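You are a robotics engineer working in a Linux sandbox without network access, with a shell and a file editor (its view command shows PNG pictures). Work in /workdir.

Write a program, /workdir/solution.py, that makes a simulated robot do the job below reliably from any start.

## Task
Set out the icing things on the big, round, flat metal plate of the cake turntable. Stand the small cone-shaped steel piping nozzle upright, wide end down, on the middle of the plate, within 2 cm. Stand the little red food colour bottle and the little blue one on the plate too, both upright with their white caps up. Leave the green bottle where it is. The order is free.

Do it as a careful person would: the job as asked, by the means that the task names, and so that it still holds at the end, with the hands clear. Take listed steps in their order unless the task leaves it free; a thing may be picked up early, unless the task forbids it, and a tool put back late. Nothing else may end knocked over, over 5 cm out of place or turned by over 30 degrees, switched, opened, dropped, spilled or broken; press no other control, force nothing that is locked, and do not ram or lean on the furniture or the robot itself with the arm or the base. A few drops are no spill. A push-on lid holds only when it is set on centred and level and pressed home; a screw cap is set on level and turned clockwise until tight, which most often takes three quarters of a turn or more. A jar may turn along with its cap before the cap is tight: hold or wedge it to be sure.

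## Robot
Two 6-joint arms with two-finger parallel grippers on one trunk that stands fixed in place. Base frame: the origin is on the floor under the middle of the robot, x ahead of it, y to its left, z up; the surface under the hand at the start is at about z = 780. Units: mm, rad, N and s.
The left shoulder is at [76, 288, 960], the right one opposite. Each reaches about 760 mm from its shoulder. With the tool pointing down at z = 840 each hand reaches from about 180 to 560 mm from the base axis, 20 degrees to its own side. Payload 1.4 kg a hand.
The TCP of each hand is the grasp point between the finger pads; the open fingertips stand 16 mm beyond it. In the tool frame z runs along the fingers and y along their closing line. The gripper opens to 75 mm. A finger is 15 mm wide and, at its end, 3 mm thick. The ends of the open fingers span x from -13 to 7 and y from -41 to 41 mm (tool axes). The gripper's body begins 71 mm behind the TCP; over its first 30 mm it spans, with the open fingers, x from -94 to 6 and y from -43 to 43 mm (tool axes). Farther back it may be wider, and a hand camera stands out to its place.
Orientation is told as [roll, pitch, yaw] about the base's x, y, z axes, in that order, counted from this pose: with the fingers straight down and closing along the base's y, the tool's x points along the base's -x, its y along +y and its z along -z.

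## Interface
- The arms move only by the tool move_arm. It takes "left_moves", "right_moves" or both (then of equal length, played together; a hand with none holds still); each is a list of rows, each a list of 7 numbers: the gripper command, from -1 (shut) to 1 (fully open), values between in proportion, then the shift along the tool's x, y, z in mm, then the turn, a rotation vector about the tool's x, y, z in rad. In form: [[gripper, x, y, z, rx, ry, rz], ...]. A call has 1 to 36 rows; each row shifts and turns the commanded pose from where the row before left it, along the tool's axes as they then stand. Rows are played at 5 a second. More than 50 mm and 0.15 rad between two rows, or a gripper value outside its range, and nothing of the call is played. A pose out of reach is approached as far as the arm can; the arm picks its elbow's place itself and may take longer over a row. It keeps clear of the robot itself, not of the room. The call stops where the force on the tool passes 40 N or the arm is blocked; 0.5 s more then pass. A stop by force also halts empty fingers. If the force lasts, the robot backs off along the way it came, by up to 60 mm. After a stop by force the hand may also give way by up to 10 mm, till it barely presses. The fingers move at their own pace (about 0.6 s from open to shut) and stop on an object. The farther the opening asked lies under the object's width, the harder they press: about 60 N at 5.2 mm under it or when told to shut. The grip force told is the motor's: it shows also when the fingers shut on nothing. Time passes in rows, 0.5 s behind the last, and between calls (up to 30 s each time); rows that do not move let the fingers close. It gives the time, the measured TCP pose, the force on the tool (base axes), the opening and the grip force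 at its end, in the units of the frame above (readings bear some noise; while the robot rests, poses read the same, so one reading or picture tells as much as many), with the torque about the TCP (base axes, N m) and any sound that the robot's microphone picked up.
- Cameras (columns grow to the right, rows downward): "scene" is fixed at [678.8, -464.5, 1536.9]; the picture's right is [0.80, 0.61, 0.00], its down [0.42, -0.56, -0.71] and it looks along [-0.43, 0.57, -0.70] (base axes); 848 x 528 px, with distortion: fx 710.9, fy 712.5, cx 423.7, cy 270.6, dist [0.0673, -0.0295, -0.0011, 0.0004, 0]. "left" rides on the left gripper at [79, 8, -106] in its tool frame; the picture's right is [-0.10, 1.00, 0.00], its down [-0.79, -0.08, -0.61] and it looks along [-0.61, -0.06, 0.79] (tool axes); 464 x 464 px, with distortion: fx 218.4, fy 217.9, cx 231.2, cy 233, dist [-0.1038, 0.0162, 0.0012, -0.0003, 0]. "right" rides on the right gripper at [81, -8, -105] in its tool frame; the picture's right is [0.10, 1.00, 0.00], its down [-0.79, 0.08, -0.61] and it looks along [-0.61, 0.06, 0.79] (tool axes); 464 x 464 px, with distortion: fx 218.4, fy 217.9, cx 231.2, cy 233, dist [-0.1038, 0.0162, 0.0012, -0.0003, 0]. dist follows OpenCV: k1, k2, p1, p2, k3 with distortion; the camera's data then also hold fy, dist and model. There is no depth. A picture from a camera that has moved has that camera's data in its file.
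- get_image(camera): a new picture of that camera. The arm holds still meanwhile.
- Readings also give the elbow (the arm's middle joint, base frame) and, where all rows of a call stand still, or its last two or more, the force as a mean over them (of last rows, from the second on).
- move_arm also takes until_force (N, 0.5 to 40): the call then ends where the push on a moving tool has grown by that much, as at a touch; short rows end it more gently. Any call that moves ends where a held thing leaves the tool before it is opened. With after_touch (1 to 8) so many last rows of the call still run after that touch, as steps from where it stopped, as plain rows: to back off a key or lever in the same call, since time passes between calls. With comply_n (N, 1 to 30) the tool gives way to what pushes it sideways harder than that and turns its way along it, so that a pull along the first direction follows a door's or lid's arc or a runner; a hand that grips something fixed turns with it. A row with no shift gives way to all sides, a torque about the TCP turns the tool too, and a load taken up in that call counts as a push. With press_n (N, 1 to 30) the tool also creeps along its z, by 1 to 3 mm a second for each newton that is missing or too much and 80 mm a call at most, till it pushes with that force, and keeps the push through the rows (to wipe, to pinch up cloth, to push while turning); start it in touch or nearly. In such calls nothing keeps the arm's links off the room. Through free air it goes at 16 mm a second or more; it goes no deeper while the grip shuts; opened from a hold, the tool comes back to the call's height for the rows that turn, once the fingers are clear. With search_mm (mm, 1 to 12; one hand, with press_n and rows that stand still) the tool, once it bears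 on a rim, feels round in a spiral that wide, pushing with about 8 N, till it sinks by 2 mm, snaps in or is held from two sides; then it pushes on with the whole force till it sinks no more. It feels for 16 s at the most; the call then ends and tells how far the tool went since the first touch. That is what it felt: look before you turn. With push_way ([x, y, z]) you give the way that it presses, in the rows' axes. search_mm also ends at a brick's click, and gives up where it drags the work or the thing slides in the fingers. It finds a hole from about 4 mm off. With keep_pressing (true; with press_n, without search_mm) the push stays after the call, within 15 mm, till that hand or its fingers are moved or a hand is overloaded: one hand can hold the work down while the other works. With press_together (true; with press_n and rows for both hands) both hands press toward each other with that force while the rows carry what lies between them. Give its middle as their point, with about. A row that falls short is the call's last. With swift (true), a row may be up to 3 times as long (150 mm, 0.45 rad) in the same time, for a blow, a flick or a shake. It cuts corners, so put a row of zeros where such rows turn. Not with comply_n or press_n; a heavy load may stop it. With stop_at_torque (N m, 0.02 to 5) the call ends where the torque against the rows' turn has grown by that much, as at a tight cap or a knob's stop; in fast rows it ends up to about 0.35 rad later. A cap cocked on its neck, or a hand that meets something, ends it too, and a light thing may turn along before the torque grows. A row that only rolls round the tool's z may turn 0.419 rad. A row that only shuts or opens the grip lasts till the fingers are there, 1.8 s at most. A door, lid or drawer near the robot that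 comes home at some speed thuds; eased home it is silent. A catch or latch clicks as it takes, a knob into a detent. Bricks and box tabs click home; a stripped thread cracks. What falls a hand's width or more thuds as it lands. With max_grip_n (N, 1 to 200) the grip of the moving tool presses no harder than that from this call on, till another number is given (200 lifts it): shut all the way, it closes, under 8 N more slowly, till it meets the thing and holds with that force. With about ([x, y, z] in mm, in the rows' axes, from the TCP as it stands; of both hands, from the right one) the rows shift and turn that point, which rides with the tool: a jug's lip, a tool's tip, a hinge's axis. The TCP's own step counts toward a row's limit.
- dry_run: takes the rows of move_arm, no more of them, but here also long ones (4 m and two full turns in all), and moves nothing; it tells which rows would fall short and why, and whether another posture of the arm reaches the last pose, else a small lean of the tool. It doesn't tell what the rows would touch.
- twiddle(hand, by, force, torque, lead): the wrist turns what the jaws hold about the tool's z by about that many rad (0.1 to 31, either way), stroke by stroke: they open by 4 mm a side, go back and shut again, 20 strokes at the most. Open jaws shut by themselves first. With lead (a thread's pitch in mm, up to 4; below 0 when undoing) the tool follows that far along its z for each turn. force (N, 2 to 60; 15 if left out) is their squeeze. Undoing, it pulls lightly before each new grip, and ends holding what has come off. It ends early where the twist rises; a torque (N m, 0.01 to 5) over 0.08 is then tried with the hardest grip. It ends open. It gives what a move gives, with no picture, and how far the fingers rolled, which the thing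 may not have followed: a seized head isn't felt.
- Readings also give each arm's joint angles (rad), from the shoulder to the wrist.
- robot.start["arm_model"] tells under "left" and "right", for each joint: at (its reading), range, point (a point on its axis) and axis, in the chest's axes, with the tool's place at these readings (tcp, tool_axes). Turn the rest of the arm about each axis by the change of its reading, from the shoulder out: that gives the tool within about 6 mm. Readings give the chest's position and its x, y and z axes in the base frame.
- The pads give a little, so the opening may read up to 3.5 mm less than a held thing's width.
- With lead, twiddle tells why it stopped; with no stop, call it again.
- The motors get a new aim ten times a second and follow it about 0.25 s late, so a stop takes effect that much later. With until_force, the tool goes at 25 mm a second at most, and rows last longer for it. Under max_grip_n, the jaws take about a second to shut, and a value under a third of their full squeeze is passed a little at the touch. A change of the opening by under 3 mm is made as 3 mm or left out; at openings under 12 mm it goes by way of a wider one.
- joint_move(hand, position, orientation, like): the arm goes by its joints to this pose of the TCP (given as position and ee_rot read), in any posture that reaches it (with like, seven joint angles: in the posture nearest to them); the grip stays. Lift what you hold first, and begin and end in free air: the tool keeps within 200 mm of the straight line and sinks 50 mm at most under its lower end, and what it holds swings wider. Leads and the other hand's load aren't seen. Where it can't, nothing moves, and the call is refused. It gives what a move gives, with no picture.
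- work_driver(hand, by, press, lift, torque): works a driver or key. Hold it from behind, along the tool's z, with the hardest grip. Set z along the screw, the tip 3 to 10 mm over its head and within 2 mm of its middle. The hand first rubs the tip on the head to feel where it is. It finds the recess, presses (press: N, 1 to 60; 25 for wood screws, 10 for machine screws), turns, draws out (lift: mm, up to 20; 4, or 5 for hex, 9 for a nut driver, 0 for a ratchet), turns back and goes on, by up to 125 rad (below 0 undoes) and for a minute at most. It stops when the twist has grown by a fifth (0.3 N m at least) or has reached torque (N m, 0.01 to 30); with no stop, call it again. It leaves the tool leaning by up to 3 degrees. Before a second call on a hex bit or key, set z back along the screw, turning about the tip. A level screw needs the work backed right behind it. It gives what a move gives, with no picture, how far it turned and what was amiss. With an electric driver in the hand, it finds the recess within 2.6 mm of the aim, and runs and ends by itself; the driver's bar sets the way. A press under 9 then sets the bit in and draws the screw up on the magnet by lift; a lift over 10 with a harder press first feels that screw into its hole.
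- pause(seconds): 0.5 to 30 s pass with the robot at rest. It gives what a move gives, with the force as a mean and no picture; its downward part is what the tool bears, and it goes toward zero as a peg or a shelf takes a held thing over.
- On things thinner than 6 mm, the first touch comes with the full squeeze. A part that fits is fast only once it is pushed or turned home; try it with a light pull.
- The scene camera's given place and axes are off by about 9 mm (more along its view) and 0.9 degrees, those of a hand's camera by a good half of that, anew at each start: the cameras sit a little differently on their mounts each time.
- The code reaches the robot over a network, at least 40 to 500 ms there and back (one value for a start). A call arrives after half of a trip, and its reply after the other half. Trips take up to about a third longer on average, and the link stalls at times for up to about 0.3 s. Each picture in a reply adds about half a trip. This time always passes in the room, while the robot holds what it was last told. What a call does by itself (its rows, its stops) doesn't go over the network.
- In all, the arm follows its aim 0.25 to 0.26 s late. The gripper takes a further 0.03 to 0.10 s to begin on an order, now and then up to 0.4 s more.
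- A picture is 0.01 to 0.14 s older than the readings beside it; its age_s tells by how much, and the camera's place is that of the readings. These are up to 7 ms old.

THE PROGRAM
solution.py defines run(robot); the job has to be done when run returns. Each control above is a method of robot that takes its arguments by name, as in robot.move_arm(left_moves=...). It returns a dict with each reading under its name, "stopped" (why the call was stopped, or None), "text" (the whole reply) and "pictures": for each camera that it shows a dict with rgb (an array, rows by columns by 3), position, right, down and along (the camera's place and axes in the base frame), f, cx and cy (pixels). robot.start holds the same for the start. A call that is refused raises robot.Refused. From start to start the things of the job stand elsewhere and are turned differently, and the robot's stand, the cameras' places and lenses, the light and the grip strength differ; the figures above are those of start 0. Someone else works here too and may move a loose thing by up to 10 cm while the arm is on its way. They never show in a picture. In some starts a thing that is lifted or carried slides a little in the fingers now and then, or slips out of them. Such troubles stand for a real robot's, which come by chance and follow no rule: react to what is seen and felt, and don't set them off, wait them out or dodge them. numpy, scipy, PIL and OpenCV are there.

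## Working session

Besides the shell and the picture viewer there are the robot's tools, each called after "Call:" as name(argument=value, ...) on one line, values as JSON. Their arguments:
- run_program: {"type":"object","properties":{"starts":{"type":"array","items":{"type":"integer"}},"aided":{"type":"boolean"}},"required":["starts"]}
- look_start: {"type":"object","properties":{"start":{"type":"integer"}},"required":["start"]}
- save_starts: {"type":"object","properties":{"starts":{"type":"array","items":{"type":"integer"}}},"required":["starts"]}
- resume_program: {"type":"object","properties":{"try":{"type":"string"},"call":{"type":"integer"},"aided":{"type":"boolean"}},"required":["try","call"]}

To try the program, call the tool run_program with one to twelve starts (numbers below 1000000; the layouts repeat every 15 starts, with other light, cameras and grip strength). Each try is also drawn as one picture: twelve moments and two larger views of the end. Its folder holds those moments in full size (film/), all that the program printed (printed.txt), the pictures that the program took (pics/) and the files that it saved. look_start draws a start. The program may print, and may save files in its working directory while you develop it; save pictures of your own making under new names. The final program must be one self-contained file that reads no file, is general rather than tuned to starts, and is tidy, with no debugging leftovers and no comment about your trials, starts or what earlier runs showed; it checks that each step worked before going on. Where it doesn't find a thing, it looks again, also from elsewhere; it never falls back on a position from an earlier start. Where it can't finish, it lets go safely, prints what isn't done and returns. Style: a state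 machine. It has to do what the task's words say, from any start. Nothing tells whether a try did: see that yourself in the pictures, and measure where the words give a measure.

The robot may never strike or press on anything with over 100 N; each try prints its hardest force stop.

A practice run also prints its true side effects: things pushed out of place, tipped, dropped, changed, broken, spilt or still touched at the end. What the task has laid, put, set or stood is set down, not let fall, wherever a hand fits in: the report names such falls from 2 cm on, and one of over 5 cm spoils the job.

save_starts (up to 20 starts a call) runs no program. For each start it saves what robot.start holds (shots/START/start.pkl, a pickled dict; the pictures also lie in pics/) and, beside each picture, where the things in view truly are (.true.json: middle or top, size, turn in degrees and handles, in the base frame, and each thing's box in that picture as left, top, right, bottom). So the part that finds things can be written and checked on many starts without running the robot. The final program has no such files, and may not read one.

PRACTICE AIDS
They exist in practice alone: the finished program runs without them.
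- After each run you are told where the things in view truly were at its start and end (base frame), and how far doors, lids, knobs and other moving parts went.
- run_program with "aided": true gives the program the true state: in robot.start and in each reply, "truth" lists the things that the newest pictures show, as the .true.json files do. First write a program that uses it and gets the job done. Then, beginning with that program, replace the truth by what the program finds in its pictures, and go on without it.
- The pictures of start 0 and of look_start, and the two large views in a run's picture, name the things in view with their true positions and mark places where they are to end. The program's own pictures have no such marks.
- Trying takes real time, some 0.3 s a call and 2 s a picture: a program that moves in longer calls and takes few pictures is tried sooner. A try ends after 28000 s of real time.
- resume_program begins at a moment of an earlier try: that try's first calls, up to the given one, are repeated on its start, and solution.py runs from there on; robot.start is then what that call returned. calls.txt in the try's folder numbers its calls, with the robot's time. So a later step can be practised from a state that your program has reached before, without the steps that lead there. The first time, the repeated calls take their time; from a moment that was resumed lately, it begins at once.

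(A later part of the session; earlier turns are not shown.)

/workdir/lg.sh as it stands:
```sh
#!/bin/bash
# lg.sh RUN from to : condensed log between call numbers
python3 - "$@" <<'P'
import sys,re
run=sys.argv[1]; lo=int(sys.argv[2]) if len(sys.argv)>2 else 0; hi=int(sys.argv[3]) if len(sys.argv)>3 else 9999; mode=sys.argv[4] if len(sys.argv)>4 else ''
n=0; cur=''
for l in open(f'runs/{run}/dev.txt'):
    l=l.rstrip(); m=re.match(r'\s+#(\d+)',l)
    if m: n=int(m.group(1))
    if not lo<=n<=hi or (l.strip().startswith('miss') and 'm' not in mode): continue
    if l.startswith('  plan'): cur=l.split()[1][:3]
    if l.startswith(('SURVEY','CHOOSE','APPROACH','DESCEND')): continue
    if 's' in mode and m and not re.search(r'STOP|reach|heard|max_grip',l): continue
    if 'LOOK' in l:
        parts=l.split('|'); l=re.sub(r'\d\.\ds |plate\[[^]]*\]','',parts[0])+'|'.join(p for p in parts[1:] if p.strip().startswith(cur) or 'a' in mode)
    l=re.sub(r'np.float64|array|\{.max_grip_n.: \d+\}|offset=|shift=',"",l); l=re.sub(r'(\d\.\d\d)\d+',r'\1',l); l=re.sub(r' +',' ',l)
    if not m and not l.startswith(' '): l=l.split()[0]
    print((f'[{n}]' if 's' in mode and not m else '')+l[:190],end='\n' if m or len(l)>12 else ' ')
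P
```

Call:
run_program(starts=[142,150,151,152,153,154,155,156,157,158,159,160], aided=false)

```text
start 142: the program ran to its end; ended at 135 s after 76 calls; force stops 0; side effects: none; picture: runs/038_start142/film.png
truly, at the start (base frame, mm): piping nozzle middle [375.0, 120.0, 801.0], turned 51.0 degrees; cake turntable plate top top [623.0, 100.0, 874.0], turned 90.0 degrees; food colour bottle middle [553.0, -43.0, 817.0], turned -110.0 degrees; food colour bottle middle [666.0, -76.0, 817.0], turned 76.0 degrees; dumpling wrapper press middle [595.0, 500.0, 808.0], turned -90.0 degrees
truly, at the end (base frame, mm): piping nozzle middle [628.0, 97.0, 895.0], turned 64.0 degrees; cake turntable plate top top [623.0, 100.0, 874.0], turned 90.0 degrees; food colour bottle middle [567.0, 68.0, 911.0], turned -132.0 degrees; food colour bottle middle [626.0, 36.0, 911.0], turned 70.0 degrees; oil dish middle [470.0, -460.0, 798.0], turned 90.0 degrees; dumpling wrapper press middle [595.0, 500.0, 808.0], turned -90.0 degrees; table drawer seven middle [553.0, -367.0, 671.0], slid to 0.0 (shut 0.0, open 270.0)
truly, parts that move: table drawer seven slides from 0 (shut) to 270 (open) mm: 0 at the start, 0 to 0 on the way, 0 at the end; cake turntable plate turns from 0 (shut) to 360 (open) degrees: -0 at the start, -1.5 to 0.3 on the way, 0.3 at the end; table drawer eight slides from 0 (shut) to 270 (open) mm: 0 at the start, 0 to 0 on the way, 0 at the end; table drawer nine slides from 0 (shut) to 270 (open) mm: 0 at the start, 0 to 0 on the way, 0 at the end; dumpling wrapper press lever turns from 0 (shut) to 100 (open) degrees: 100 at the start, 100 to 100 on the way, 100 at the end
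states 34 pics 24 real 322 []

start 150: the program ran to its end; ended at 163 s after 94 calls; force stops 0; side effects: none; picture: runs/038_start150/film.png
truly, at the start (base frame, mm): piping nozzle middle [332.0, 170.0, 801.0], turned -122.0 degrees; cake turntable plate top top [488.0, 100.0, 874.0], turned 90.0 degrees; food colour bottle middle [334.0, -56.0, 817.0], turned 160.0 degrees; food colour bottle middle [571.0, -23.0, 817.0], turned 172.0 degrees; oil dish middle [420.0, -460.0, 798.0], turned 90.0 degrees; cake turntable plate middle [488.0, 100.0, 868.0], turned to -0.0 degrees (shut 0.0, open 360.0); small baking tin middle [640.0, -460.0, 787.0], turned 90.0 degrees; cake turntable middle [488.0, 100.0, 820.0], turned -90.0 degrees; pastry brush middle [800.0, -300.0, 785.0], turned 90.0 degrees
truly, at the end (base frame, mm): piping nozzle middle [494.0, 97.0, 895.0], turned -89.0 degrees; cake turntable plate top top [488.0, 100.0, 874.0], turned 89.0 degrees; food colour bottle middle [423.0, 99.0, 911.0], turned 178.0 degrees; food colour bottle middle [455.0, 48.0, 911.0], turned -170.0 degrees; oil dish middle [420.0, -460.0, 798.0], turned 90.0 degrees; dumpling wrapper press middle [545.0, 500.0, 808.0], turned -90.0 degrees; cake turntable plate middle [488.0, 100.0, 868.0], turned to -1.0 degrees (shut 0.0, open 360.0); cake turntable middle [488.0, 100.0, 820.0], turned -90.0 degrees; dumpling wrapper press lever middle [691.0, 500.0, 948.0], turned to 100.0 degrees (shut 0.0, open 100.0); small baking tin middle [640.0, -460.0, 787.0], turned 90.0 degrees
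truly, parts that move: cake turntable plate turns from 0 (shut) to 360 (open) degrees: -0 at the start, -1.6 to 1.3 on the way, -1 at the end; table drawer eight slides from 0 (shut) to 270 (open) mm: 0 at the start, 0 to 0 on the way, 0 at the end; table drawer seven slides from 0 (shut) to 270 (open) mm: 0 at the start, 0 to 0 on the way, 0 at the end; dumpling wrapper press lever turns from 0 (shut) to 100 (open) degrees: 100 at the start, 100 to 100 on the way, 100 at the end
states 34 pics 26 real 374 []

start 151: the program ran to its end; ended at 159 s after 91 calls; force stops 0; side effects: none; picture: runs/038_start151/film.png
truly, at the start (base frame, mm): piping nozzle middle [410.0, 34.0, 801.0], turned -93.0 degrees; cake turntable plate top top [520.0, -4.0, 874.0], turned 90.0 degrees; food colour bottle middle [428.0, -283.0, 817.0], turned -106.0 degrees; food colour bottle middle [640.0, -187.0, 817.0], turned -83.0 degrees; cake turntable plate middle [520.0, -4.0, 868.0], turned to -0.0 degrees (shut 0.0, open 360.0); dumpling wrapper press middle [545.0, 450.0, 808.0], turned -90.0 degrees; cake turntable middle [520.0, -4.0, 820.0], turned -90.0 degrees; oil dish middle [420.0, -510.0, 798.0], turned 90.0 degrees; dumpling wrapper press lever middle [691.0, 450.0, 948.0], turned to 100.0 degrees (shut 0.0, open 100.0)
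truly, at the end (base frame, mm): piping nozzle middle [523.0, 1.0, 895.0], turned 40.0 degrees; cake turntable plate top top [520.0, -4.0, 874.0], turned 101.0 degrees; food colour bottle middle [466.0, -42.0, 911.0], turned -64.0 degrees; food colour bottle middle [559.0, -59.0, 911.0], turned -47.0 degrees; oil dish middle [420.0, -510.0, 798.0], turned 90.0 degrees; dumpling wrapper press middle [545.0, 450.0, 808.0], turned -90.0 degrees; dumpling wrapper press lever middle [691.0, 450.0, 948.0], turned to 100.0 degrees (shut 0.0, open 100.0); small baking tin middle [640.0, -510.0, 787.0], turned 90.0 degrees
truly, parts that move: cake turntable plate turns from 0 (shut) to 360 (open) degrees: -0 at the start, -0 to 12.1 on the way, 11 at the end; dumpling wrapper press lever turns from 0 (shut) to 100 (open) degrees: 100 at the start, 100 to 100 on the way, 100 at the end; table drawer seven slides from 0 (shut) to 270 (open) mm: 0 at the start, 0 to 0 on the way, 0 at the end
states 37 pics 30 real 382 []

start 152: the program ran to its end; ended at 141 s after 77 calls; force stops 0; side effects: none; picture: runs/038_start152/film.png
truly, at the start (base frame, mm): piping nozzle middle [292.0, 110.0, 801.0], turned -44.0 degrees; cake turntable plate top top [470.0, 53.0, 874.0], turned 90.0 degrees; food colour bottle middle [356.0, -90.0, 817.0], turned 143.0 degrees; food colour bottle middle [420.0, -188.0, 817.0], turned -165.0 degrees; cake turntable plate middle [470.0, 53.0, 868.0], turned to -0.0 degrees (shut 0.0, open 360.0); cake turntable middle [470.0, 53.0, 820.0], turned -90.0 degrees; oil dish middle [370.0, -460.0, 798.0], turned 90.0 degrees
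truly, at the end (base frame, mm): piping nozzle middle [469.0, 49.0, 895.0], turned -16.0 degrees; cake turntable plate top top [470.0, 53.0, 874.0], turned 89.0 degrees; food colour bottle middle [414.0, 25.0, 911.0], turned 124.0 degrees; food colour bottle middle [531.0, 15.0, 911.0], turned -153.0 degrees; oil dish middle [370.0, -460.0, 798.0], turned 90.0 degrees; dumpling wrapper press middle [495.0, 500.0, 808.0], turned -90.0 degrees; dumpling wrapper press lever middle [641.0, 500.0, 948.0], turned to 100.0 degrees (shut 0.0, open 100.0); small baking tin middle [590.0, -460.0, 787.0], turned 90.0 degrees; cake turntable plate middle [470.0, 53.0, 868.0], turned to -0.8 degrees (shut 0.0, open 360.0); cake turntable middle [470.0, 53.0, 820.0], turned -90.0 degrees
truly, parts that move: cake turntable plate turns from 0 (shut) to 360 (open) degrees: -0 at the start, -0.8 to -0 on the way, -0.8 at the end; dumpling wrapper press lever turns from 0 (shut) to 100 (open) degrees: 100 at the start, 100 to 100 on the way, 100 at the end
states 34 pics 23 real 343 []

start 153: the program ran to its end; ended at 157 s after 87 calls; force stops 0; side effects: none; picture: runs/038_start153/film.png
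truly, at the start (base frame, mm): piping nozzle middle [452.0, -61.0, 801.0], turned -49.0 degrees; cake turntable plate top top [597.0, 100.0, 874.0], turned 90.0 degrees; food colour bottle middle [343.0, -1.0, 817.0], turned 108.0 degrees; food colour bottle middle [546.0, -125.0, 817.0], turned -7.0 degrees; cake turntable plate middle [597.0, 100.0, 868.0], turned to -0.0 degrees (shut 0.0, open 360.0); cake turntable middle [597.0, 100.0, 820.0], turned -90.0 degrees; oil dish middle [420.0, -460.0, 798.0], turned 90.0 degrees
truly, at the end (base frame, mm): piping nozzle middle [606.0, 98.0, 895.0], turned -47.0 degrees; cake turntable plate top top [597.0, 100.0, 874.0], turned 98.0 degrees; food colour bottle middle [532.0, 92.0, 911.0], turned 138.0 degrees; food colour bottle middle [605.0, 38.0, 911.0], turned 11.0 degrees; oil dish middle [420.0, -460.0, 798.0], turned 90.0 degrees; dumpling wrapper press middle [545.0, 500.0, 808.0], turned -90.0 degrees; small baking tin middle [640.0, -460.0, 787.0], turned 90.0 degrees
truly, parts that move: cake turntable plate turns from 0 (shut) to 360 (open) degrees: -0 at the start, -0.1 to 8.4 on the way, 8.4 at the end; dumpling wrapper press lever turns from 0 (shut) to 100 (open) degrees: 100 at the start, 100 to 100 on the way, 100 at the end
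states 39 pics 27 real 379 []

start 154: the program ran to its end; ended at 419 s after 170 calls; force stops 0; side effects: piping nozzle tipped; piping nozzle was dropped, not set down; piping nozzle was let fall 8 cm into its place; picture: runs/038_start154/film.png
truly, at the start (base frame, mm): piping nozzle middle [333.0, 144.0, 801.0], turned -73.0 degrees; cake turntable plate top top [470.0, 232.0, 874.0], turned 90.0 degrees; food colour bottle middle [342.0, 216.0, 817.0], turned 110.0 degrees; food colour bottle middle [554.0, -6.0, 817.0], turned -51.0 degrees; oil dish middle [370.0, -410.0, 798.0], turned 90.0 degrees; small baking tin middle [590.0, -410.0, 787.0], turned 90.0 degrees; cake turntable plate middle [470.0, 232.0, 868.0], turned to -0.0 degrees (shut 0.0, open 360.0); cake turntable middle [470.0, 232.0, 820.0], turned -90.0 degrees; pastry brush middle [750.0, -250.0, 785.0], turned 90.0 degrees; food colour bottle middle [650.0, -8.0, 817.0], turned 90.0 degrees; dumpling wrapper press middle [495.0, 550.0, 808.0], turned -90.0 degrees
truly, at the end (base frame, mm): piping nozzle middle [380.0, 226.0, 787.0], turned 4.0 degrees; cake turntable plate top top [470.0, 232.0, 874.0], turned 90.0 degrees; food colour bottle middle [419.0, 201.0, 911.0], turned 124.0 degrees; food colour bottle middle [536.0, 198.0, 911.0], turned -68.0 degrees; oil dish middle [370.0, -410.0, 798.0], turned 90.0 degrees; cake turntable plate middle [470.0, 232.0, 868.0], turned to 0.1 degrees (shut 0.0, open 360.0); cake turntable middle [470.0, 232.0, 820.0], turned -90.0 degrees; dumpling wrapper press middle [495.0, 550.0, 808.0], turned -90.0 degrees; small baking tin middle [590.0, -410.0, 787.0], turned 90.0 degrees; dumpling wrapper press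 lever middle [641.0, 550.0, 948.0], turned to 100.0 degrees (shut 0.0, open 100.0)
truly, parts that move: cake turntable plate turns from 0 (shut) to 360 (open) degrees: -0 at the start, -4.1 to 0.1 on the way, 0.1 at the end; dumpling wrapper press lever turns from 0 (shut) to 100 (open) degrees: 100 at the start, 100 to 100 on the way, 100 at the end; table drawer eight slides from 0 (shut) to 270 (open) mm: 0 at the start, 0 to 0 on the way, 0 at the end; rice cake extruder crank turns from 0 (shut) to 360 (open) degrees: 0 at the start, 0 to 0 on the way, 0 at the end
CARRY: stopped in row 9 (left hand): the held thing left the tool; the commanded pose is now the measured one
the piping nozzle has slipped out of the fingers
not done: the piping nozzle hasn't been stood in its place
states 76 pics 67 real 1141 ['pip pull']

start 155: the program ran to its end; ended at 140 s after 76 calls; force stops 0; side effects: none; picture: runs/038_start155/film.png
truly, at the start (base frame, mm): piping nozzle middle [367.0, -29.0, 801.0], turned 81.0 degrees; cake turntable plate top top [520.0, 154.0, 874.0], turned 90.0 degrees; food colour bottle middle [317.0, -34.0, 817.0], turned -138.0 degrees; food colour bottle middle [516.0, -110.0, 817.0], turned -92.0 degrees; oil dish middle [420.0, -460.0, 798.0], turned 90.0 degrees; cake turntable plate middle [520.0, 154.0, 868.0], turned to -0.0 degrees (shut 0.0, open 360.0); cake turntable middle [520.0, 154.0, 820.0], turned -90.0 degrees; dumpling wrapper press middle [545.0, 500.0, 808.0], turned -90.0 degrees; small baking tin middle [640.0, -460.0, 787.0], turned 90.0 degrees; dumpling wrapper press lever middle [691.0, 500.0, 948.0], turned to 100.0 degrees (shut 0.0, open 100.0); food colour bottle middle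 [700.0, -86.0, 817.0], turned 90.0 degrees; pastry brush middle [800.0, -300.0, 785.0], turned 90.0 degrees
truly, at the end (base frame, mm): piping nozzle middle [519.0, 154.0, 895.0], turned 77.0 degrees; cake turntable plate top top [520.0, 154.0, 874.0], turned 93.0 degrees; food colour bottle middle [453.0, 151.0, 911.0], turned -94.0 degrees; food colour bottle middle [524.0, 87.0, 911.0], turned -67.0 degrees; oil dish middle [420.0, -460.0, 798.0], turned 90.0 degrees; dumpling wrapper press middle [545.0, 500.0, 808.0], turned -90.0 degrees; cake turntable plate middle [520.0, 154.0, 868.0], turned to 2.7 degrees (shut 0.0, open 360.0); cake turntable middle [520.0, 154.0, 820.0], turned -90.0 degrees; small baking tin middle [640.0, -460.0, 787.0], turned 90.0 degrees; dumpling wrapper press lever middle [691.0, 500.0, 948.0], turned to 100.0 degrees (shut 0.0, open 100.0)
truly, parts that move: cake turntable plate turns from 0 (shut) to 360 (open) degrees: -0 at the start, -0.3 to 2.7 on the way, 2.7 at the end; dumpling wrapper press lever turns from 0 (shut) to 100 (open) degrees: 100 at the start, 100 to 100 on the way, 100 at the end; table drawer eight slides from 0 (shut) to 270 (open) mm: 0 at the start, 0 to 0 on the way, 0 at the end; table drawer seven slides from 0 (shut) to 270 (open) mm: 0 at the start, 0 to 0 on the way, 0 at the end
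states 34 pics 23 real 340 []

start 156: the program ran to its end; ended at 142 s after 81 calls; force stops 0; side effects: none; picture: runs/038_start156/film.png
truly, at the start (base frame, mm): piping nozzle middle [353.0, 221.0, 801.0], turned 12.0 degrees; cake turntable plate top top [480.0, 150.0, 874.0], turned 90.0 degrees; food colour bottle middle [365.0, 39.0, 817.0], turned -63.0 degrees; food colour bottle middle [656.0, 80.0, 817.0], turned -2.0 degrees; oil dish middle [420.0, -410.0, 798.0], turned 90.0 degrees; cake turntable plate middle [480.0, 150.0, 868.0], turned to -0.0 degrees (shut 0.0, open 360.0); small baking tin middle [640.0, -410.0, 787.0], turned 90.0 degrees; cake turntable middle [480.0, 150.0, 820.0], turned -90.0 degrees; food colour bottle middle [660.0, -90.0, 817.0], turned 90.0 degrees; pastry brush middle [800.0, -250.0, 785.0], turned 90.0 degrees
truly, at the end (base frame, mm): piping nozzle middle [480.0, 147.0, 895.0], turned -32.0 degrees; cake turntable plate top top [480.0, 150.0, 874.0], turned 90.0 degrees; food colour bottle middle [424.0, 118.0, 911.0], turned -59.0 degrees; food colour bottle middle [513.0, 96.0, 911.0], turned -1.0 degrees; oil dish middle [420.0, -410.0, 798.0], turned 90.0 degrees; cake turntable plate middle [480.0, 150.0, 868.0], turned to -0.3 degrees (shut 0.0, open 360.0); cake turntable middle [480.0, 150.0, 820.0], turned -90.0 degrees; dumpling wrapper press middle [545.0, 550.0, 808.0], turned -90.0 degrees; small baking tin middle [640.0, -410.0, 787.0], turned 90.0 degrees; dumpling wrapper press lever middle [691.0, 550.0, 948.0], turned to 100.0 degrees (shut 0.0, open 100.0)
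truly, parts that move: cake turntable plate turns from 0 (shut) to 360 (open) degrees: -0 at the start, -4.1 to -0 on the way, -0.3 at the end; dumpling wrapper press lever turns from 0 (shut) to 100 (open) degrees: 100 at the start, 100 to 100 on the way, 100 at the end; table drawer eight slides from 0 (shut) to 270 (open) mm: 0 at the start, 0 to 0 on the way, 0 at the end; table drawer nine slides from 0 (shut) to 270 (open) mm: 0 at the start, 0 to 0 on the way, 0 at the end; butane stove cartridge lever slides from 0 (shut) to 52 (open) mm: 0 at the start, 0 to 0 on the way, 0 at the end
states 34 pics 24 real 335 []

start 157: the program ran to its end; ended at 181 s after 98 calls; force stops 0; side effects: none; picture: runs/038_start157/film.png
truly, at the start (base frame, mm): piping nozzle middle [375.0, 120.0, 801.0], turned 51.0 degrees; cake turntable plate top top [623.0, 100.0, 874.0], turned 90.0 degrees; food colour bottle middle [553.0, -43.0, 817.0], turned -110.0 degrees; food colour bottle middle [666.0, -76.0, 817.0], turned 76.0 degrees; oil dish middle [470.0, -460.0, 798.0], turned 90.0 degrees; cake turntable plate middle [623.0, 100.0, 868.0], turned to -0.0 degrees (shut 0.0, open 360.0); dumpling wrapper press middle [595.0, 500.0, 808.0], turned -90.0 degrees; cake turntable middle [623.0, 100.0, 820.0], turned -90.0 degrees; small baking tin middle [690.0, -460.0, 787.0], turned 90.0 degrees; dumpling wrapper press lever middle [741.0, 500.0, 948.0], turned to 100.0 degrees (shut 0.0, open 100.0); food colour bottle middle [803.0, -140.0, 817.0], turned 90.0 degrees
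truly, at the end (base frame, mm): piping nozzle middle [700.0, 54.0, 895.0], turned 73.0 degrees; cake turntable plate top top [623.0, 100.0, 874.0], turned 96.0 degrees; food colour bottle middle [571.0, 67.0, 911.0], turned -132.0 degrees; food colour bottle middle [629.0, 38.0, 911.0], turned 72.0 degrees; oil dish middle [470.0, -460.0, 798.0], turned 90.0 degrees; dumpling wrapper press middle [595.0, 500.0, 808.0], turned -90.0 degrees; table drawer seven middle [553.0, -367.0, 671.0], slid to 0.0 (shut 0.0, open 270.0)
truly, parts that move: cake turntable plate turns from 0 (shut) to 360 (open) degrees: -0 at the start, -0 to 6.4 on the way, 5.7 at the end; dumpling wrapper press lever turns from 0 (shut) to 100 (open) degrees: 100 at the start, 100 to 100 on the way, 100 at the end; table drawer eight slides from 0 (shut) to 270 (open) mm: 0 at the start, 0 to 0 on the way, 0 at the end; table drawer seven slides from 0 (shut) to 270 (open) mm: 0 at the start, 0 to 0 on the way, 0 at the end; table drawer nine slides from 0 (shut) to 270 (open) mm: 0 at the start, 0 to 0 on the way, 0 at the end
CARRY: stopped in row 7 (left hand): the held thing left the tool; the commanded pose is now the measured one
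the piping nozzle has slipped out of the fingers
not done: the piping nozzle hasn't been stood in its place
states 42 pics 29 real 520 []

start 158: the program ran to its end; ended at 189 s after 98 calls; force stops 0; side effects: none; picture: runs/038_start158/film.png
truly, at the start (base frame, mm): piping nozzle middle [499.0, -31.0, 801.0], turned 7.0 degrees; cake turntable plate top top [643.0, 100.0, 874.0], turned 90.0 degrees; food colour bottle middle [439.0, -146.0, 817.0], turned 174.0 degrees; food colour bottle middle [632.0, -161.0, 817.0], turned -107.0 degrees; oil dish middle [470.0, -460.0, 798.0], turned 90.0 degrees; table drawer seven middle [553.0, -367.0, 671.0], slid to 0.0 (shut 0.0, open 270.0); small baking tin middle [690.0, -460.0, 787.0], turned 90.0 degrees; cake turntable plate middle [643.0, 100.0, 868.0], turned to -0.0 degrees (shut 0.0, open 360.0); table drawer eight middle [553.0, 40.0, 671.0], slid to 0.0 (shut 0.0, open 270.0)
truly, at the end (base frame, mm): piping nozzle middle [648.0, 99.0, 895.0], turned -8.0 degrees; cake turntable plate top top [643.0, 100.0, 874.0], turned 91.0 degrees; food colour bottle middle [580.0, 102.0, 911.0], turned -148.0 degrees; food colour bottle middle [616.0, 48.0, 911.0], turned -106.0 degrees; oil dish middle [470.0, -460.0, 798.0], turned 90.0 degrees; dumpling wrapper press middle [595.0, 500.0, 808.0], turned -90.0 degrees; table drawer nine middle [553.0, 447.0, 671.0], slid to 0.0 (shut 0.0, open 270.0); table drawer seven middle [553.0, -367.0, 671.0], slid to 0.0 (shut 0.0, open 270.0)
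truly, parts that move: table drawer seven slides from 0 (shut) to 270 (open) mm: 0 at the start, 0 to 0 on the way, 0 at the end; cake turntable plate turns from 0 (shut) to 360 (open) degrees: -0 at the start, -0.7 to 0.8 on the way, 0.8 at the end; table drawer eight slides from 0 (shut) to 270 (open) mm: 0 at the start, 0 to 0 on the way, 0 at the end; table drawer nine slides from 0 (shut) to 270 (open) mm: 0 at the start, 0 to 0 on the way, 0 at the end
states 44 pics 33 real 447 []

start 159: the program ran to its end; ended at 146 s after 75 calls; force stops 0; side effects: none; picture: runs/038_start159/film.png
truly, at the start (base frame, mm): piping nozzle middle [367.0, 219.0, 801.0], turned 114.0 degrees; cake turntable plate top top [488.0, 150.0, 874.0], turned 90.0 degrees; food colour bottle middle [357.0, -109.0, 817.0], turned -117.0 degrees; food colour bottle middle [453.0, -46.0, 817.0], turned -151.0 degrees; oil dish middle [420.0, -410.0, 798.0], turned 90.0 degrees; small baking tin middle [640.0, -410.0, 787.0], turned 90.0 degrees; food colour bottle middle [668.0, -90.0, 817.0], turned 90.0 degrees; dumpling wrapper press middle [545.0, 550.0, 808.0], turned -90.0 degrees; pastry brush middle [800.0, -250.0, 785.0], turned 90.0 degrees
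truly, at the end (base frame, mm): piping nozzle middle [486.0, 146.0, 895.0], turned 89.0 degrees; cake turntable plate top top [488.0, 150.0, 874.0], turned 97.0 degrees; food colour bottle middle [425.0, 145.0, 911.0], turned -72.0 degrees; food colour bottle middle [494.0, 84.0, 911.0], turned -140.0 degrees; oil dish middle [420.0, -410.0, 798.0], turned 90.0 degrees; cake turntable plate middle [488.0, 150.0, 868.0], turned to 7.0 degrees (shut 0.0, open 360.0); dumpling wrapper press middle [545.0, 550.0, 808.0], turned -90.0 degrees; cake turntable middle [488.0, 150.0, 820.0], turned -90.0 degrees; small baking tin middle [640.0, -410.0, 787.0], turned 90.0 degrees; dumpling wrapper press lever middle [691.0, 550.0, 948.0], turned to 100.0 degrees (shut 0.0, open 100.0)
truly, parts that move: cake turntable plate turns from 0 (shut) to 360 (open) degrees: -0 at the start, -0 to 7 on the way, 7 at the end; dumpling wrapper press lever turns from 0 (shut) to 100 (open) degrees: 100 at the start, 100 to 100 on the way, 100 at the end
states 34 pics 23 real 348 []

start 160: the program ran to its end; ended at 130 s after 78 calls; force stops 0; side effects: none; picture: runs/038_start160/film.png
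truly, at the start (base frame, mm): piping nozzle middle [423.0, 9.0, 801.0], turned -144.0 degrees; cake turntable plate top top [570.0, 25.0, 874.0], turned 90.0 degrees; food colour bottle middle [376.0, -97.0, 817.0], turned -160.0 degrees; food colour bottle middle [594.0, -257.0, 817.0], turned -37.0 degrees; cake turntable plate middle [570.0, 25.0, 868.0], turned to -0.0 degrees (shut 0.0, open 360.0); oil dish middle [470.0, -460.0, 798.0], turned 90.0 degrees; cake turntable middle [570.0, 25.0, 820.0], turned -90.0 degrees; dumpling wrapper press middle [595.0, 500.0, 808.0], turned -90.0 degrees
truly, at the end (base frame, mm): piping nozzle middle [573.0, 26.0, 895.0], turned -105.0 degrees; cake turntable plate top top [570.0, 25.0, 874.0], turned 100.0 degrees; food colour bottle middle [509.0, 15.0, 911.0], turned -123.0 degrees; food colour bottle middle [576.0, -39.0, 911.0], turned 3.0 degrees; oil dish middle [470.0, -460.0, 798.0], turned 90.0 degrees; dumpling wrapper press middle [595.0, 500.0, 808.0], turned -90.0 degrees; table drawer seven middle [553.0, -367.0, 671.0], slid to 0.0 (shut 0.0, open 270.0)
truly, parts that move: cake turntable plate turns from 0 (shut) to 360 (open) degrees: -0 at the start, -0 to 9.9 on the way, 9.9 at the end; table drawer eight slides from 0 (shut) to 270 (open) mm: 0 at the start, 0 to 0 on the way, 0 at the end; table drawer nine slides from 0 (shut) to 270 (open) mm: 0 at the start, 0 to 0 on the way, 0 at the end; table drawer seven slides from 0 (shut) to 270 (open) mm: 0 at the start, 0 to 0 on the way, 0 at the end
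states 33 pics 22 real 308 []
```

```bash
cd /workdir; cat src/exp_slip.py; cat src/fric.py; for r in 028 029 030 031 032 033 034 035; do echo "== $r"; head -c 600 runs/${r}_start112/printed.txt; done; ./lg.sh 038_start157 0 45 | cut -c1-200
```

```text
class W:
    plate = np.array([623, 100, 874.]); shunned = []
    def joint_errors(s, h): return np.zeros(6)
    def joints(s, h, r): return read_joints(r, h)
    def resting(s): return []
def run(robot):
    np.set_printoptions(precision=0, suppress=True)
    w = W(); a = Arms(robot, w); a.openings['left'] = 0; h = 'left'
    def show(tag):
        r = a.reading
        print(tag, r['clock'], np.array(r['left_position']), r['left_finger_gap'], r['left_gripper_force'], (r['stopped'] or '')[:20],
              [(t['centre'], t['tilt']) for t in r.get('truth', []) if 'nozzle' in t['name']])
    show('start')
    a.touch_down(h, a.tool(h).shifted(-13 * UP)); show('down')
    a.set_fingers(h, 30); a.set_fingers(h, 0, FORCE); show('force')
    a.settle(h, a.tool(h).shifted(14 * UP), 3); show('lifted')
    robot.get_image(camera='scene')
    tool = a.tool(h); held = tool.inverse() @ Pose(tool.p - 18 * UP)
    goal = joint_angles(h, Pose((618, 100, 915), tool_axes(-0.42, 0.72)))
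    across, down = Room(w, h).route(a.joints(h), goal, 17, NOZZLE.balls_at(held))
    try: a.follow(h, across + down[:-2])
    except Blocked: pass
    show('carried')
    a.reading = robot.pause(seconds=2); show('later')

def run(robot):
    import pickle
    r=robot.start; aims={h:read_joints(r,h) for h in SIDES}; log=[]
    def play(paths,tag):
        nonlocal r
        mv={}
        for h,P in paths.items():
            ps=[tool_pose(h,q) for q in [aims[h],*P]]
            mv[h+'_moves']=[[1,*map(float,(b.p-a.p)@a.R),*map(float,a.turn_to(b))] for a,b in zip(ps,ps[1:])]; aims[h]=P[-1]
        r=robot.move_arm(**mv)
        log.append((tag,{h:(aims[h].copy(),read_joints(r,h),np.array(r[h+'_force'])) for h in SIDES},r['stopped']))
    def go(T,n,tag): play({h:list(np.linspace(aims[h],T[h],n+1)[1:]) for h in SIDES},tag)
    go({h:joint_angles(h,read_pose(r,h).shifted([0,0,max(0,990-r[h+'_position'][2])])) for h in SIDES},6,'up')
    base={'left':joint_angles('left',Pose((640,200,930),tool_axes(-.1,.7))),'right':joint_angles('right',Pose((420,-250,960),tool_axes(.1,.5)))}
    go(base,25,'base')
    for k in range(2): go(base,3,'still')
    u=np.array([1,1,-1,1,1,1.])
    for v in list(range(4,41,4))+list(range(36,-41,-4))+list(range(-36,1,4)):
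        go({h:base[h]+u*v/1000 for h in SIDES},1,f'step{v}')
    for v,n in ((60,3),(0,3),(60,12),(0,12),(-60,3),(0,3),(-60,12),(0,12)):
        go({h:base[h]+u*v/1000 for h in SIDES},n,f'ramp{v}/{n}')
    for ax in range(3):
        for v in list(range(3,16,3))+list(range(12,-16,-3))+list(range(-12,1,3)):
            go({h:joint_angles(h,tool_pose(h,base[h]).shifted(np.eye(3)[ax]*v)) for h in SIDES},1,f'ax{ax} {v}')
    pickle.dump((base,log),open('log.pkl','wb'))
== 028
{'left_position': [498.4, 96.5, 941.2], 'left_finger_gap': 0.0, 'text': "clock: 35.9\nleft_position: [498.4, 96.5, 941.2]\nleft_ee_rot: [0.009, -0.723, -0.583]\nleft_force: [0.8, 0.2, 0.1]\nleft_torque: [-0.02, 0.05, 0.02]\nleft_finger_gap: 0.0\nleft_gripper_force: 45.4\nleft_joint angles: [0.41, 0.36, 0.0, 1.677, 0.389, 1.466, -0.131]\nleft_elbow: [162.9, 255.0, 1207.1]\nright_position: [290.6, -397.9, 1008.8]\nright_ee_rot: [-0.031, -0.377, 0.604]\nright_force: [0.0, 0.3, 0.1]\nright_torque: [0.01, 0.01, -0.01]\nright_finger_gap: 74.9\nright_gripper_force: 0.0\nright_joint angles: [-0.463, -== 029
start 31.3 [374. 120. 818.] 18.5 17.4  [([373.0, 125.0, 814.0], 2)]
carried 35.2 [494.  96. 944.] 0.0 32.8 stopped in row 15 (l [([-165.0, 396.0, 177.0], 57)]
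later 37.8 [494.  96. 944.] 0.0 31.9  [([-799.0, 371.0, 7.0], 100)]
== 030
start 31.3 [374. 120. 818.] 18.5 17.4  [([373.0, 125.0, 814.0], 2)]
force 33.2 [375. 120. 819.] 0.0 3.0 stopped in row 2 (le [([358.0, 124.0, 7.0], 100)]
carried 38.7 [619. 100. 930.] 0.0 2.7  [([358.0, 124.0, 7.0], 100)]
later 41.4 [619. 101. 931.] 0.0 3.1  [([358.0, 124.0, 7.0], 100)]
== 031
start 26.5 [374. 120. 804.] 50.2 0.0  [([375.0, 120.0, 801.0], 0)]
force 29.7 [374. 120. 804.] 18.2 7.5  [([373.0, 126.0, 801.0], 0)]
lifted 30.8 [373. 120. 818.] 18.2 6.7  [([371.0, 127.0, 815.0], 1)]
carried 36.5 [618. 100. 927.] 18.2 5.6  [([614.0, 103.0, 923.0], 3)]
later 39.1 [618. 100. 928.] 18.2 5.6  [([614.0, 103.0, 923.0], 3)]
== 032
start 26.5 [374. 120. 804.] 50.2 0.0  [([375.0, 120.0, 801.0], 0)]
force 29.9 [375. 119. 804.] 17.8 16.9  [([373.0, 126.0, 801.0], 1)]
lifted 31.5 [373. 120. 818.] 17.2 17.2  [([370.0, 127.0, 814.0], 2)]
carried 37.2 [618. 100. 928.] 17.2 17.1  [([614.0, 103.0, 924.0], 2)]
later 39.9 [618. 100. 929.] 17.2 17.0  [([614.0, 103.0, 924.0], 2)]
== 033
start 31.3 [374. 120. 818.] 18.5 17.4  [([373.0, 125.0, 814.0], 2)]
down 34.8 [378. 118. 805.] 18.5 16.9  [([377.0, 123.0, 802.0], 2)]
force 37.9 [379. 118. 805.] 18.2 10.1  [([377.0, 123.0, 802.0], 1)]
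lifted 38.9 [381. 117. 822.] 18.2 9.8  [([379.0, 123.0, 818.0], 2)]
carried 42.4 [425. 105. 930.] 0.0 14.1 stopped in row 10 (l [([386.0, -1.0, 787.0], 100)]
later 45.0 [425. 105. 930.] 0.0 14.1  [([386.0, -1.0, 787.0], 100)]
== 034
start 31.3 [374. 120. 818.] 18.5 17.4  [([373.0, 125.0, 814.0], 2)]
down 35.8 [378. 118. 806.] 18.5 17.3  [([377.0, 123.0, 803.0], 2)]
force 39.0 [377. 119. 805.] 18.8 17.4  [([377.0, 123.0, 802.0], 2)]
lifted 40.8 [379. 118. 824.] 18.8 17.2  [([379.0, 122.0, 820.0], 2)]
carried 46.3 [619. 100. 933.] 18.8 16.6  [([619.0, 102.0, 928.0], 2)]
later 49.0 [619. 100. 933.] 18.8 17.4  [([619.0, 102.0, 929.0], 2)]
== 035
start 31.3 [374. 120. 818.] 18.5 17.4  [([373.0, 125.0, 814.0], 2)]
down 35.8 [378. 118. 806.] 18.5 17.3  [([377.0, 123.0, 803.0], 2)]
force 39.5 [377. 118. 806.] 18.2 6.5  [([376.0, 123.0, 802.0], 3)]
lifted 40.5 [379. 118. 824.] 18.2 6.1  [([377.0, 123.0, 820.0], 3)]
carried 46.1 [620. 101. 935.] 18.2 6.4  [([618.0, 103.0, 930.0], 3)]
later 48.9 [620. 101. 936.] 18.2 5.8  [([618.0, 103.0, 930.0], 3)]
 #0 LOOK scene [0.84, 0.65, 0.78, 0.75, 0.87] red+1 st [542.8 -55.5 0. ] | blu+1 st [654.9 -90.9 0. ] | gre+1 st [ 791.7 -156.9 0. ] | pip+1 st [363.2 109.3 0. ]
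 #0 LOOK left [0.97, 0.79, 0.68, 0.92] red+2 st [544.7 -54.9 0. ] | pip+2 st [366.7 111.7 0. ]
 #0 LOOK right [0.96, 0.72, 0.72] red+3 st [544.4 -53.3 0. ]
 #1 t6 r rows11 g1.00 pos[ 293.7 -400.8 1012.7] F[ 4.3 -1.6 2.8] gap75.0 gf0.0
 #2 t10 l rows16 g1.00 pos[478.3 -4.9 942.1] F[-6.2 4.8 -1.3] gap75.0 gf0.0
 #3 LOOK left [0.84, 0.81, 0.74, 0.89, 0.72] red+4 st [543.7 -53.1 0. ] | blu+2 st [656.6 -88.4 0. ] | gre+2 st [ 792.8 -155.3 0. ]
 plan piping nozzle standing left h16 op50 pitch 0.70 spin 318 -> Place(([0., 0., 0.]), yaw=(5.86))
 #4 t20 l rows10 g1.00 pos[349.5 138.5 900.1] F[ 4.1 -3.4 1.4] gap75.0 gf0.1
 #5 LOOK left [0.84, 0.76, 0.64, 0.9, 0.93] pip+3 st [367.2 114.1 0. ]
 #6 t23 l rows6 g0.33 pos[350.6 140.9 837.6] F[-0.3 -0.9 2. ] gap50.1 gf0.1
 #7 LOOK left [0.74, 0.7, 0.83, 0.89] pip+4 st [367.3 114. 0. ]
ALIGN  #8 t25 l rows4 g0.33 pos[363.1 126.9 818.8] F[-3.8 3.8 1.9] gap50.1 gf0.0
 #9 t26 l rows3 g0.33 pos[372.2 118.5 802.7] F[-2.4 1.9 3.3] gap50.1 gf0.1
 #10 t27 l rows1 g0.33 pos[372.4 118.3 802.9] F[1.1 0.4 1.1] gap50.1 gf0.1
 #11 LOOK left [0.64, 0.64, 0.79, 0.83] pip+5 st [368. 113.9 0. ]
GRASP  #12 t31 l rows2 g-1.00 pos[372.3 118.2 802.8] F[0.1 0.7 1.1] gap23.0 gf5.7
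 #13 t32 l rows2 g-1.00 pos[371.9 118.4 816.4] F[-0.8 1.1 -2.4] gap23.0 gf5.9
CARRY  #14 LOOK scene [0.87, 0.78, 0.82, 0.81] pip-5 he [ 7.7 18.4 -140. ]
 #15 t35 l rows24 g-1.00 pos[371.8 119.3 902.8] F[ 1.6 0.8 -2.2] gap10.1 gf0.1 STOP stopped in row 7 (left hand): the held thing left the tool; the commanded pose is now the measured one
 PRINT CARRY: stopped in row 7 (left hand): the held thing left the tool; the commanded pose is now the measured one
RECOVER  #16 t36 l rows1 g-1.00 pos[371.8 119.5 902.6] F[-0.2 0.2 0.7] gap0.0 gf32.1
 PRINT the piping nozzle has slipped out of the fingers
 #17 t37 l rows2 g0.33 pos[371.9 119.5 902.6] F[ 0.8 0.1 -0.3] gap50.1 gf0.1
 #18 LOOK left [0.78, 0.67, 0.56, 0.89] pip+1 st [367.6 116.1 0. ]
 #19 LOOK scene [0.88, 0.79, 0.82, 0.81, 0.83] pip+2 st [367.1 116.1 0. ]
 plan piping nozzle standing left h16 op50 pitch 0.70 spin 318 -> Place(([0., 0., 0.]), yaw=(5.86))
 #20 t47 l rows3 g0.33 pos[349.2 140.6 899.6] F[ 5.1 -3.7 -0.2] gap50.1 gf0.1
 #21 LOOK left [0.77, 0.67, 0.89, 0.94] pip+3 st [367.3 116.1 0. ]
 #22 t50 l rows6 g0.33 pos[346.7 143.9 834.9] F[ 0. -0.6 2.2] gap50.1 gf0.0
 #23 t51 l rows1 g0.33 pos[348.5 141.4 837.9] F[-0.1 -0.2 -4.1] gap50.1 gf0.0
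 #24 LOOK left [0.75, 0.72, 0.77, 0.86] pip+4 st [367.4 116.1 0. ]
ALIGN  #25 t53 l rows4 g0.33 pos[360.9 128.6 820.5] F[-3.3 1.9 1.1] gap50.1 gf0.0
 #26 t54 l rows3 g0.33 pos[371.6 120.5 805.2] F[-2.2 1.8 1.9] gap50.1 gf0.1
 #27 t55 l rows1 g0.33 pos[371.8 121.1 805.2] F[ 1.2 -1.1 -1.3] gap50.1 gf0.0
 #28 LOOK left [0.69, 0.57, 0.77, 0.8] pip+5 st [367.5 116.1 0. ]
GRASP  #29 t59 l rows2 g-1.00 pos[371.6 120.7 805.1] F[ 0. 1. -0.1] gap21.0 gf11.1
 #30 t60 l rows2 g-1.00 pos[370.7 122.2 818.8] F[ 0.1 0. -3.3] gap21.0 gf10.6
CARRY  #31 LOOK scene [0.87, 0.79, 0.82, 0.81] pip-5 he [ 8.5 20. -139.9]
 #32 t66 l rows24 g-1.00 pos[618.6 95.6 932.5] F[-9.2 2.4 -2.1] gap21.0 gf11.3
 #33 t67 l rows2 g-1.00 pos[616.5 94.5 915.8] F[-0.5 0.2 -1. ] gap21.0 gf10.4
SET_DOWN  #34 LOOK left [0.83, 0.84] pip+6 he [ 10.2 19.4 -140.7]
 #35 t69 l rows1 g-1.00 pos[623.2 96.1 912. ] F[-7.2 2.2 -0.4] gap21.0 gf11.7
 #36 t71 l rows5 g-1.00 pos[626.3 96.2 899.8] F[-1.5 -0.7 3.3] gap21.0 gf10.2
 #37 t72 l rows3 g-1.00 pos[626.4 96.3 901.2] F[11.5 -3.8 1.7] gap21.0 gf10.3
 #38 t73 l rows1 g-1.00 pos[626.7 96.2 900.8] F[-6.7 1.2 -1.5] gap21.0 gf10.4
RELEASE  #39 t74 l rows2 g0.33 pos[626.5 96.1 900.9] F[ 2. -0.9 0.6] gap49.8 gf0.0
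 #40 t76 l rows6 g0.33 pos[599.8 108.2 935. ] F[ 6.1 -2.8 0.7] gap49.8 gf0.1
 #41 LOOK left [0.83, 0.82] pip+2 st [623.5 86.9 0. ]
 plan red bottle standing right h28 op56 pitch 0.80 spin 60 -> Place(([-58.9, -34. , 0. ]), yaw=(0.62))
 #42 t84 l rows23 g0.33 pos[ 281.7 406.2 1012.8] F[ 1.8 -1.9 0.1] gap49.8 gf0.0
 #43 t89 r rows20 g1.00 pos[536.2 -76.3 908.8] F[-4.9 -2.1 1.1] gap75.0 gf0.0
 #44 LOOK right [0.81, 0.7, 0.86, 0.91, 0.58] red+15 st [544.2 -53.1 0. ] 
 #45 t92 r rows6 g0.49 pos[531.6 -69.4 851.1] F[-0.5 -0.9 2.7] gap56.0 gf0.1
```

```bash
cd /workdir; ./lg.sh 038_start154 8 60 | cut -c1-180
```

```text
 #8 t24 l rows6 g0.33 pos[321. 125.9 844.4] F[ 2. -0.4 1.5] gap49.9 gf0.1
 #9 LOOK left [0.97, 0.76] pip+4 st [326.2 150.5 0. ]
ALIGN  #10 t26 l rows4 g0.33 pos[325. 130.2 820.3] F[-0.6 0.1 1.7] gap49.9 gf0.0
 #11 t28 l rows3 g0.33 pos[328. 133.5 801.1] F[-0.5 -0.6 2.6] gap49.9 gf0.0
 #12 t28 l rows1 g0.33 pos[326.8 132.4 800.6] F[ 1.7 -0.5 0.4] gap49.9 gf0.1
 #13 LOOK left [0.69] pip+5 st [326.8 150.2 0. ]
GRASP  #14 t33 l rows2 g-1.00 pos[326.9 132.4 800.6] F[ 1.1 -0.7 -0.9] gap19.5 gf6.9
 #15 t34 l rows2 g-1.00 pos[326.4 134.4 814. ] F[ 1.1 -1.5 -2.1] gap19.5 gf6.5
CARRY  #16 LOOK scene [0.94, 0.71, 0.72] blu+3 st [550.2 0.2 0. ] | gre+4 st [646.9 -0.9 0. ] | pip-5 he [ -3.9 21.7 168.4]
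 #17 t37 l rows19 g-1.00 pos[325.6 135.5 920.6] F[ 1.1 -0.2 -0.7] gap1.3 gf0.6 STOP stopped in row 9 (left hand): the held thing left the tool; the commanded pose is now the measur
 PRINT CARRY: stopped in row 9 (left hand): the held thing left the tool; the commanded pose is now the measured one
RECOVER  #18 t38 l rows1 g-1.00 pos[325.7 135.6 920.4] F[ 0.5 0.6 -0.3] gap0.0 gf38.4
 PRINT the piping nozzle has slipped out of the fingers
 #19 t39 l rows2 g0.33 pos[325.8 135.8 920.4] F[ 0.3 -0.1 0.3] gap49.9 gf0.0
 #20 LOOK left [0.96] pip-0 None
 #21 LOOK scene [0.94, 0.73, 0.71] blu+4 st [550.1 -0.9 0. ] | gre+5 st [646.9 -2. 0. ] | pip-0 None
 #22 t47 l rows22 g0.33 pos[298.2 190.3 941.1] F[ 1.5 -1. -0.3] gap49.9 gf0.0
 #23 LOOK left [0.84, 0.56, 0.78] red+3 st [334.8 221. 0. ] | blu+5 st [549.8 -0.6 0. ] | pip-0 None
 #24 t52 l rows11 g0.33 pos[357.1 113.7 944.2] F[-5.5 3.5 -2.3] gap49.9 gf0.1
 #25 LOOK left [0.87, 0.71, 0.81, 0.86] red+4 st [334.5 221. 0. ] | blu+6 st [549.6 -0.7 0. ] | gre+6 st [646.4 -1.9 0. ] | pip-0 None
 #26 t57 l rows12 g0.33 pos[392. 222.9 976.6] F[ 3.3 -1.9 -0.3] gap49.9 gf0.2
 #27 LOOK left [0.87, 0.74, 0.81] red+5 st [334.2 221.2 0. ] | blu+7 st [549.4 -0.7 0. ] | pip-0 None
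 #28 t64 l rows17 g0.33 pos[401.1 61.1 922.9] F[-1. 0.7 -0.2] gap49.9 gf0.1
 #29 LOOK left [0.73, 0.8, 0.82, 0.8] red+6 st [334.3 221.5 0. ] | blu+8 st [549.4 -0.3 0. ] | gre+7 st [646.2 -1.6 0. ] | pip-0 None
 #30 t70 l rows17 g0.33 pos[362.6 347. 943.8] F[ 2.5 -0.9 0.9] gap49.9 gf0.0
 #31 LOOK left [0.81, 0.78] red+7 st [334. 221.1 0. ] | pip-0 None
 #32 t75 l rows6 g0.33 pos[ 290.6 399.9 1010.7] F[ 2. -1.1 0. ] gap49.9 gf0.1
 #33 t81 r rows23 g1.00 pos[495.3 0.5 917. ] F[ 0.8 -1.2 0.8] gap74.9 gf0.1
 #34 LOOK right [0.89, 0.81, 0.92, 0.8, 0.92] red+8 st [332.8 218.2 0. ] | blu+9 st [545.9 -5.5 0. ] | gre+8 st [642.7 -7.7 0. ] | pip-0 None
 #35 t87 r rows16 g1.00 pos[182.9 167.3 927.2] F[ 2. 8. -0.5] gap74.9 gf0.0
 #36 LOOK right [0.9, 0.75, 0.89] red+9 st [332.8 218.2 0. ] | pip-0 None
 #37 t93 r rows14 g1.00 pos[313.5 -99.8 944.2] F[-1.7 0.1 -3. ] gap74.9 gf0.0
 #38 LOOK right [0.86] pip-0 None
 #39 t98 r rows15 g1.00 pos[ 292. -404.2 1011.9] F[3.3 0.3 2.8] gap74.9 gf0.1
 #40 t100 l rows7 g0.33 pos[407.2 399.6 924.3] F[-4.3 -1.6 -1. ] gap49.9 gf0.1
 #41 LOOK left [0.85, 0.84] red+10 st [333. 217.9 0. ] | pip-0 None
 #42 t105 l rows8 g0.33 pos[498.1 431.7 921.7] F[-10. -7.1 -3. ] gap49.9 gf0.0
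 #43 LOOK left [0.8, 0.94] red+11 st [332.6 217.7 0. ] | pip-0 None
 #44 t113 l rows22 g0.33 pos[238. 392.4 943.4] F[4. 3. 1.4] gap49.9 gf0.1
 #45 LOOK left [0.85, 0.71] red+12 st [332.6 217.7 0. ] | pip-0 None
 #46 t121 l rows23 g0.33 pos[476.9 40.6 921.5] F[-8. 9.1 -2.5] gap49.9 gf0.1
 #47 LOOK left [0.84, 0.8, 0.88] blu+10 st [545.5 -5.8 0. ] | gre+9 st [642.2 -8.1 0. ] | pip-0 None
 #48 t129 l rows22 g0.33 pos[492.2 63.5 923.3] F[-0.2 0.6 -0.9] gap49.9 gf0.1
 #49 LOOK left [0.84, 0.8] blu+11 st [545.5 -5.8 0. ] | pip-0 None
 #50 t135 l rows16 g0.33 pos[535. 133.9 979.1] F[-12.2 5.7 -5.5] gap49.9 gf0.0
 #51 LOOK left [0.86, 0.75, 0.85] blu+12 st [545.4 -5.8 0. ] | gre+10 st [642.1 -8.1 0. ] | pip-0 None
 plan red bottle standing left h28 op56 pitch -0.80 spin 228 -> Place(([-58.9, -34. , 0. ]), yaw=(4.18))
 #52 t148 l rows33 g0.33 pos[301. 185.8 907.2] F[ 1.5 -4.5 0.1] gap49.9 gf0.1
 #53 LOOK left [0.94, 0.79] red+13 st [331.8 217.8 0. ] 
 #54 t152 l rows7 g0.49 pos[309. 183.4 840.3] F[-0.2 0.6 1. ] gap56.0 gf0.0
 #55 LOOK left [0.98, 0.51] red+14 st [331.7 218. 0. ] 
ALIGN  #56 t155 l rows4 g0.49 pos[321.9 197.9 820.6] F[-1.8 0.3 2.2] gap56.0 gf0.0
 #57 t156 l rows3 g0.49 pos[333. 209.6 809.4] F[-0.9 -0.2 1.7] gap56.0 gf0.0
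 #58 t157 l rows1 g0.49 pos[332.2 208.9 808.5] F[-0.9 3.3 1.3] gap56.0 gf0.0
 #59 t158 l rows1 g0.49 pos[332.3 208.8 808.4] F[-0.2 0.6 0. ] gap56.0 gf0.1
 #60 LOOK left [0.98, 0.83] red+15 st [331.8 217.6 0. ] 
GRASP 
```

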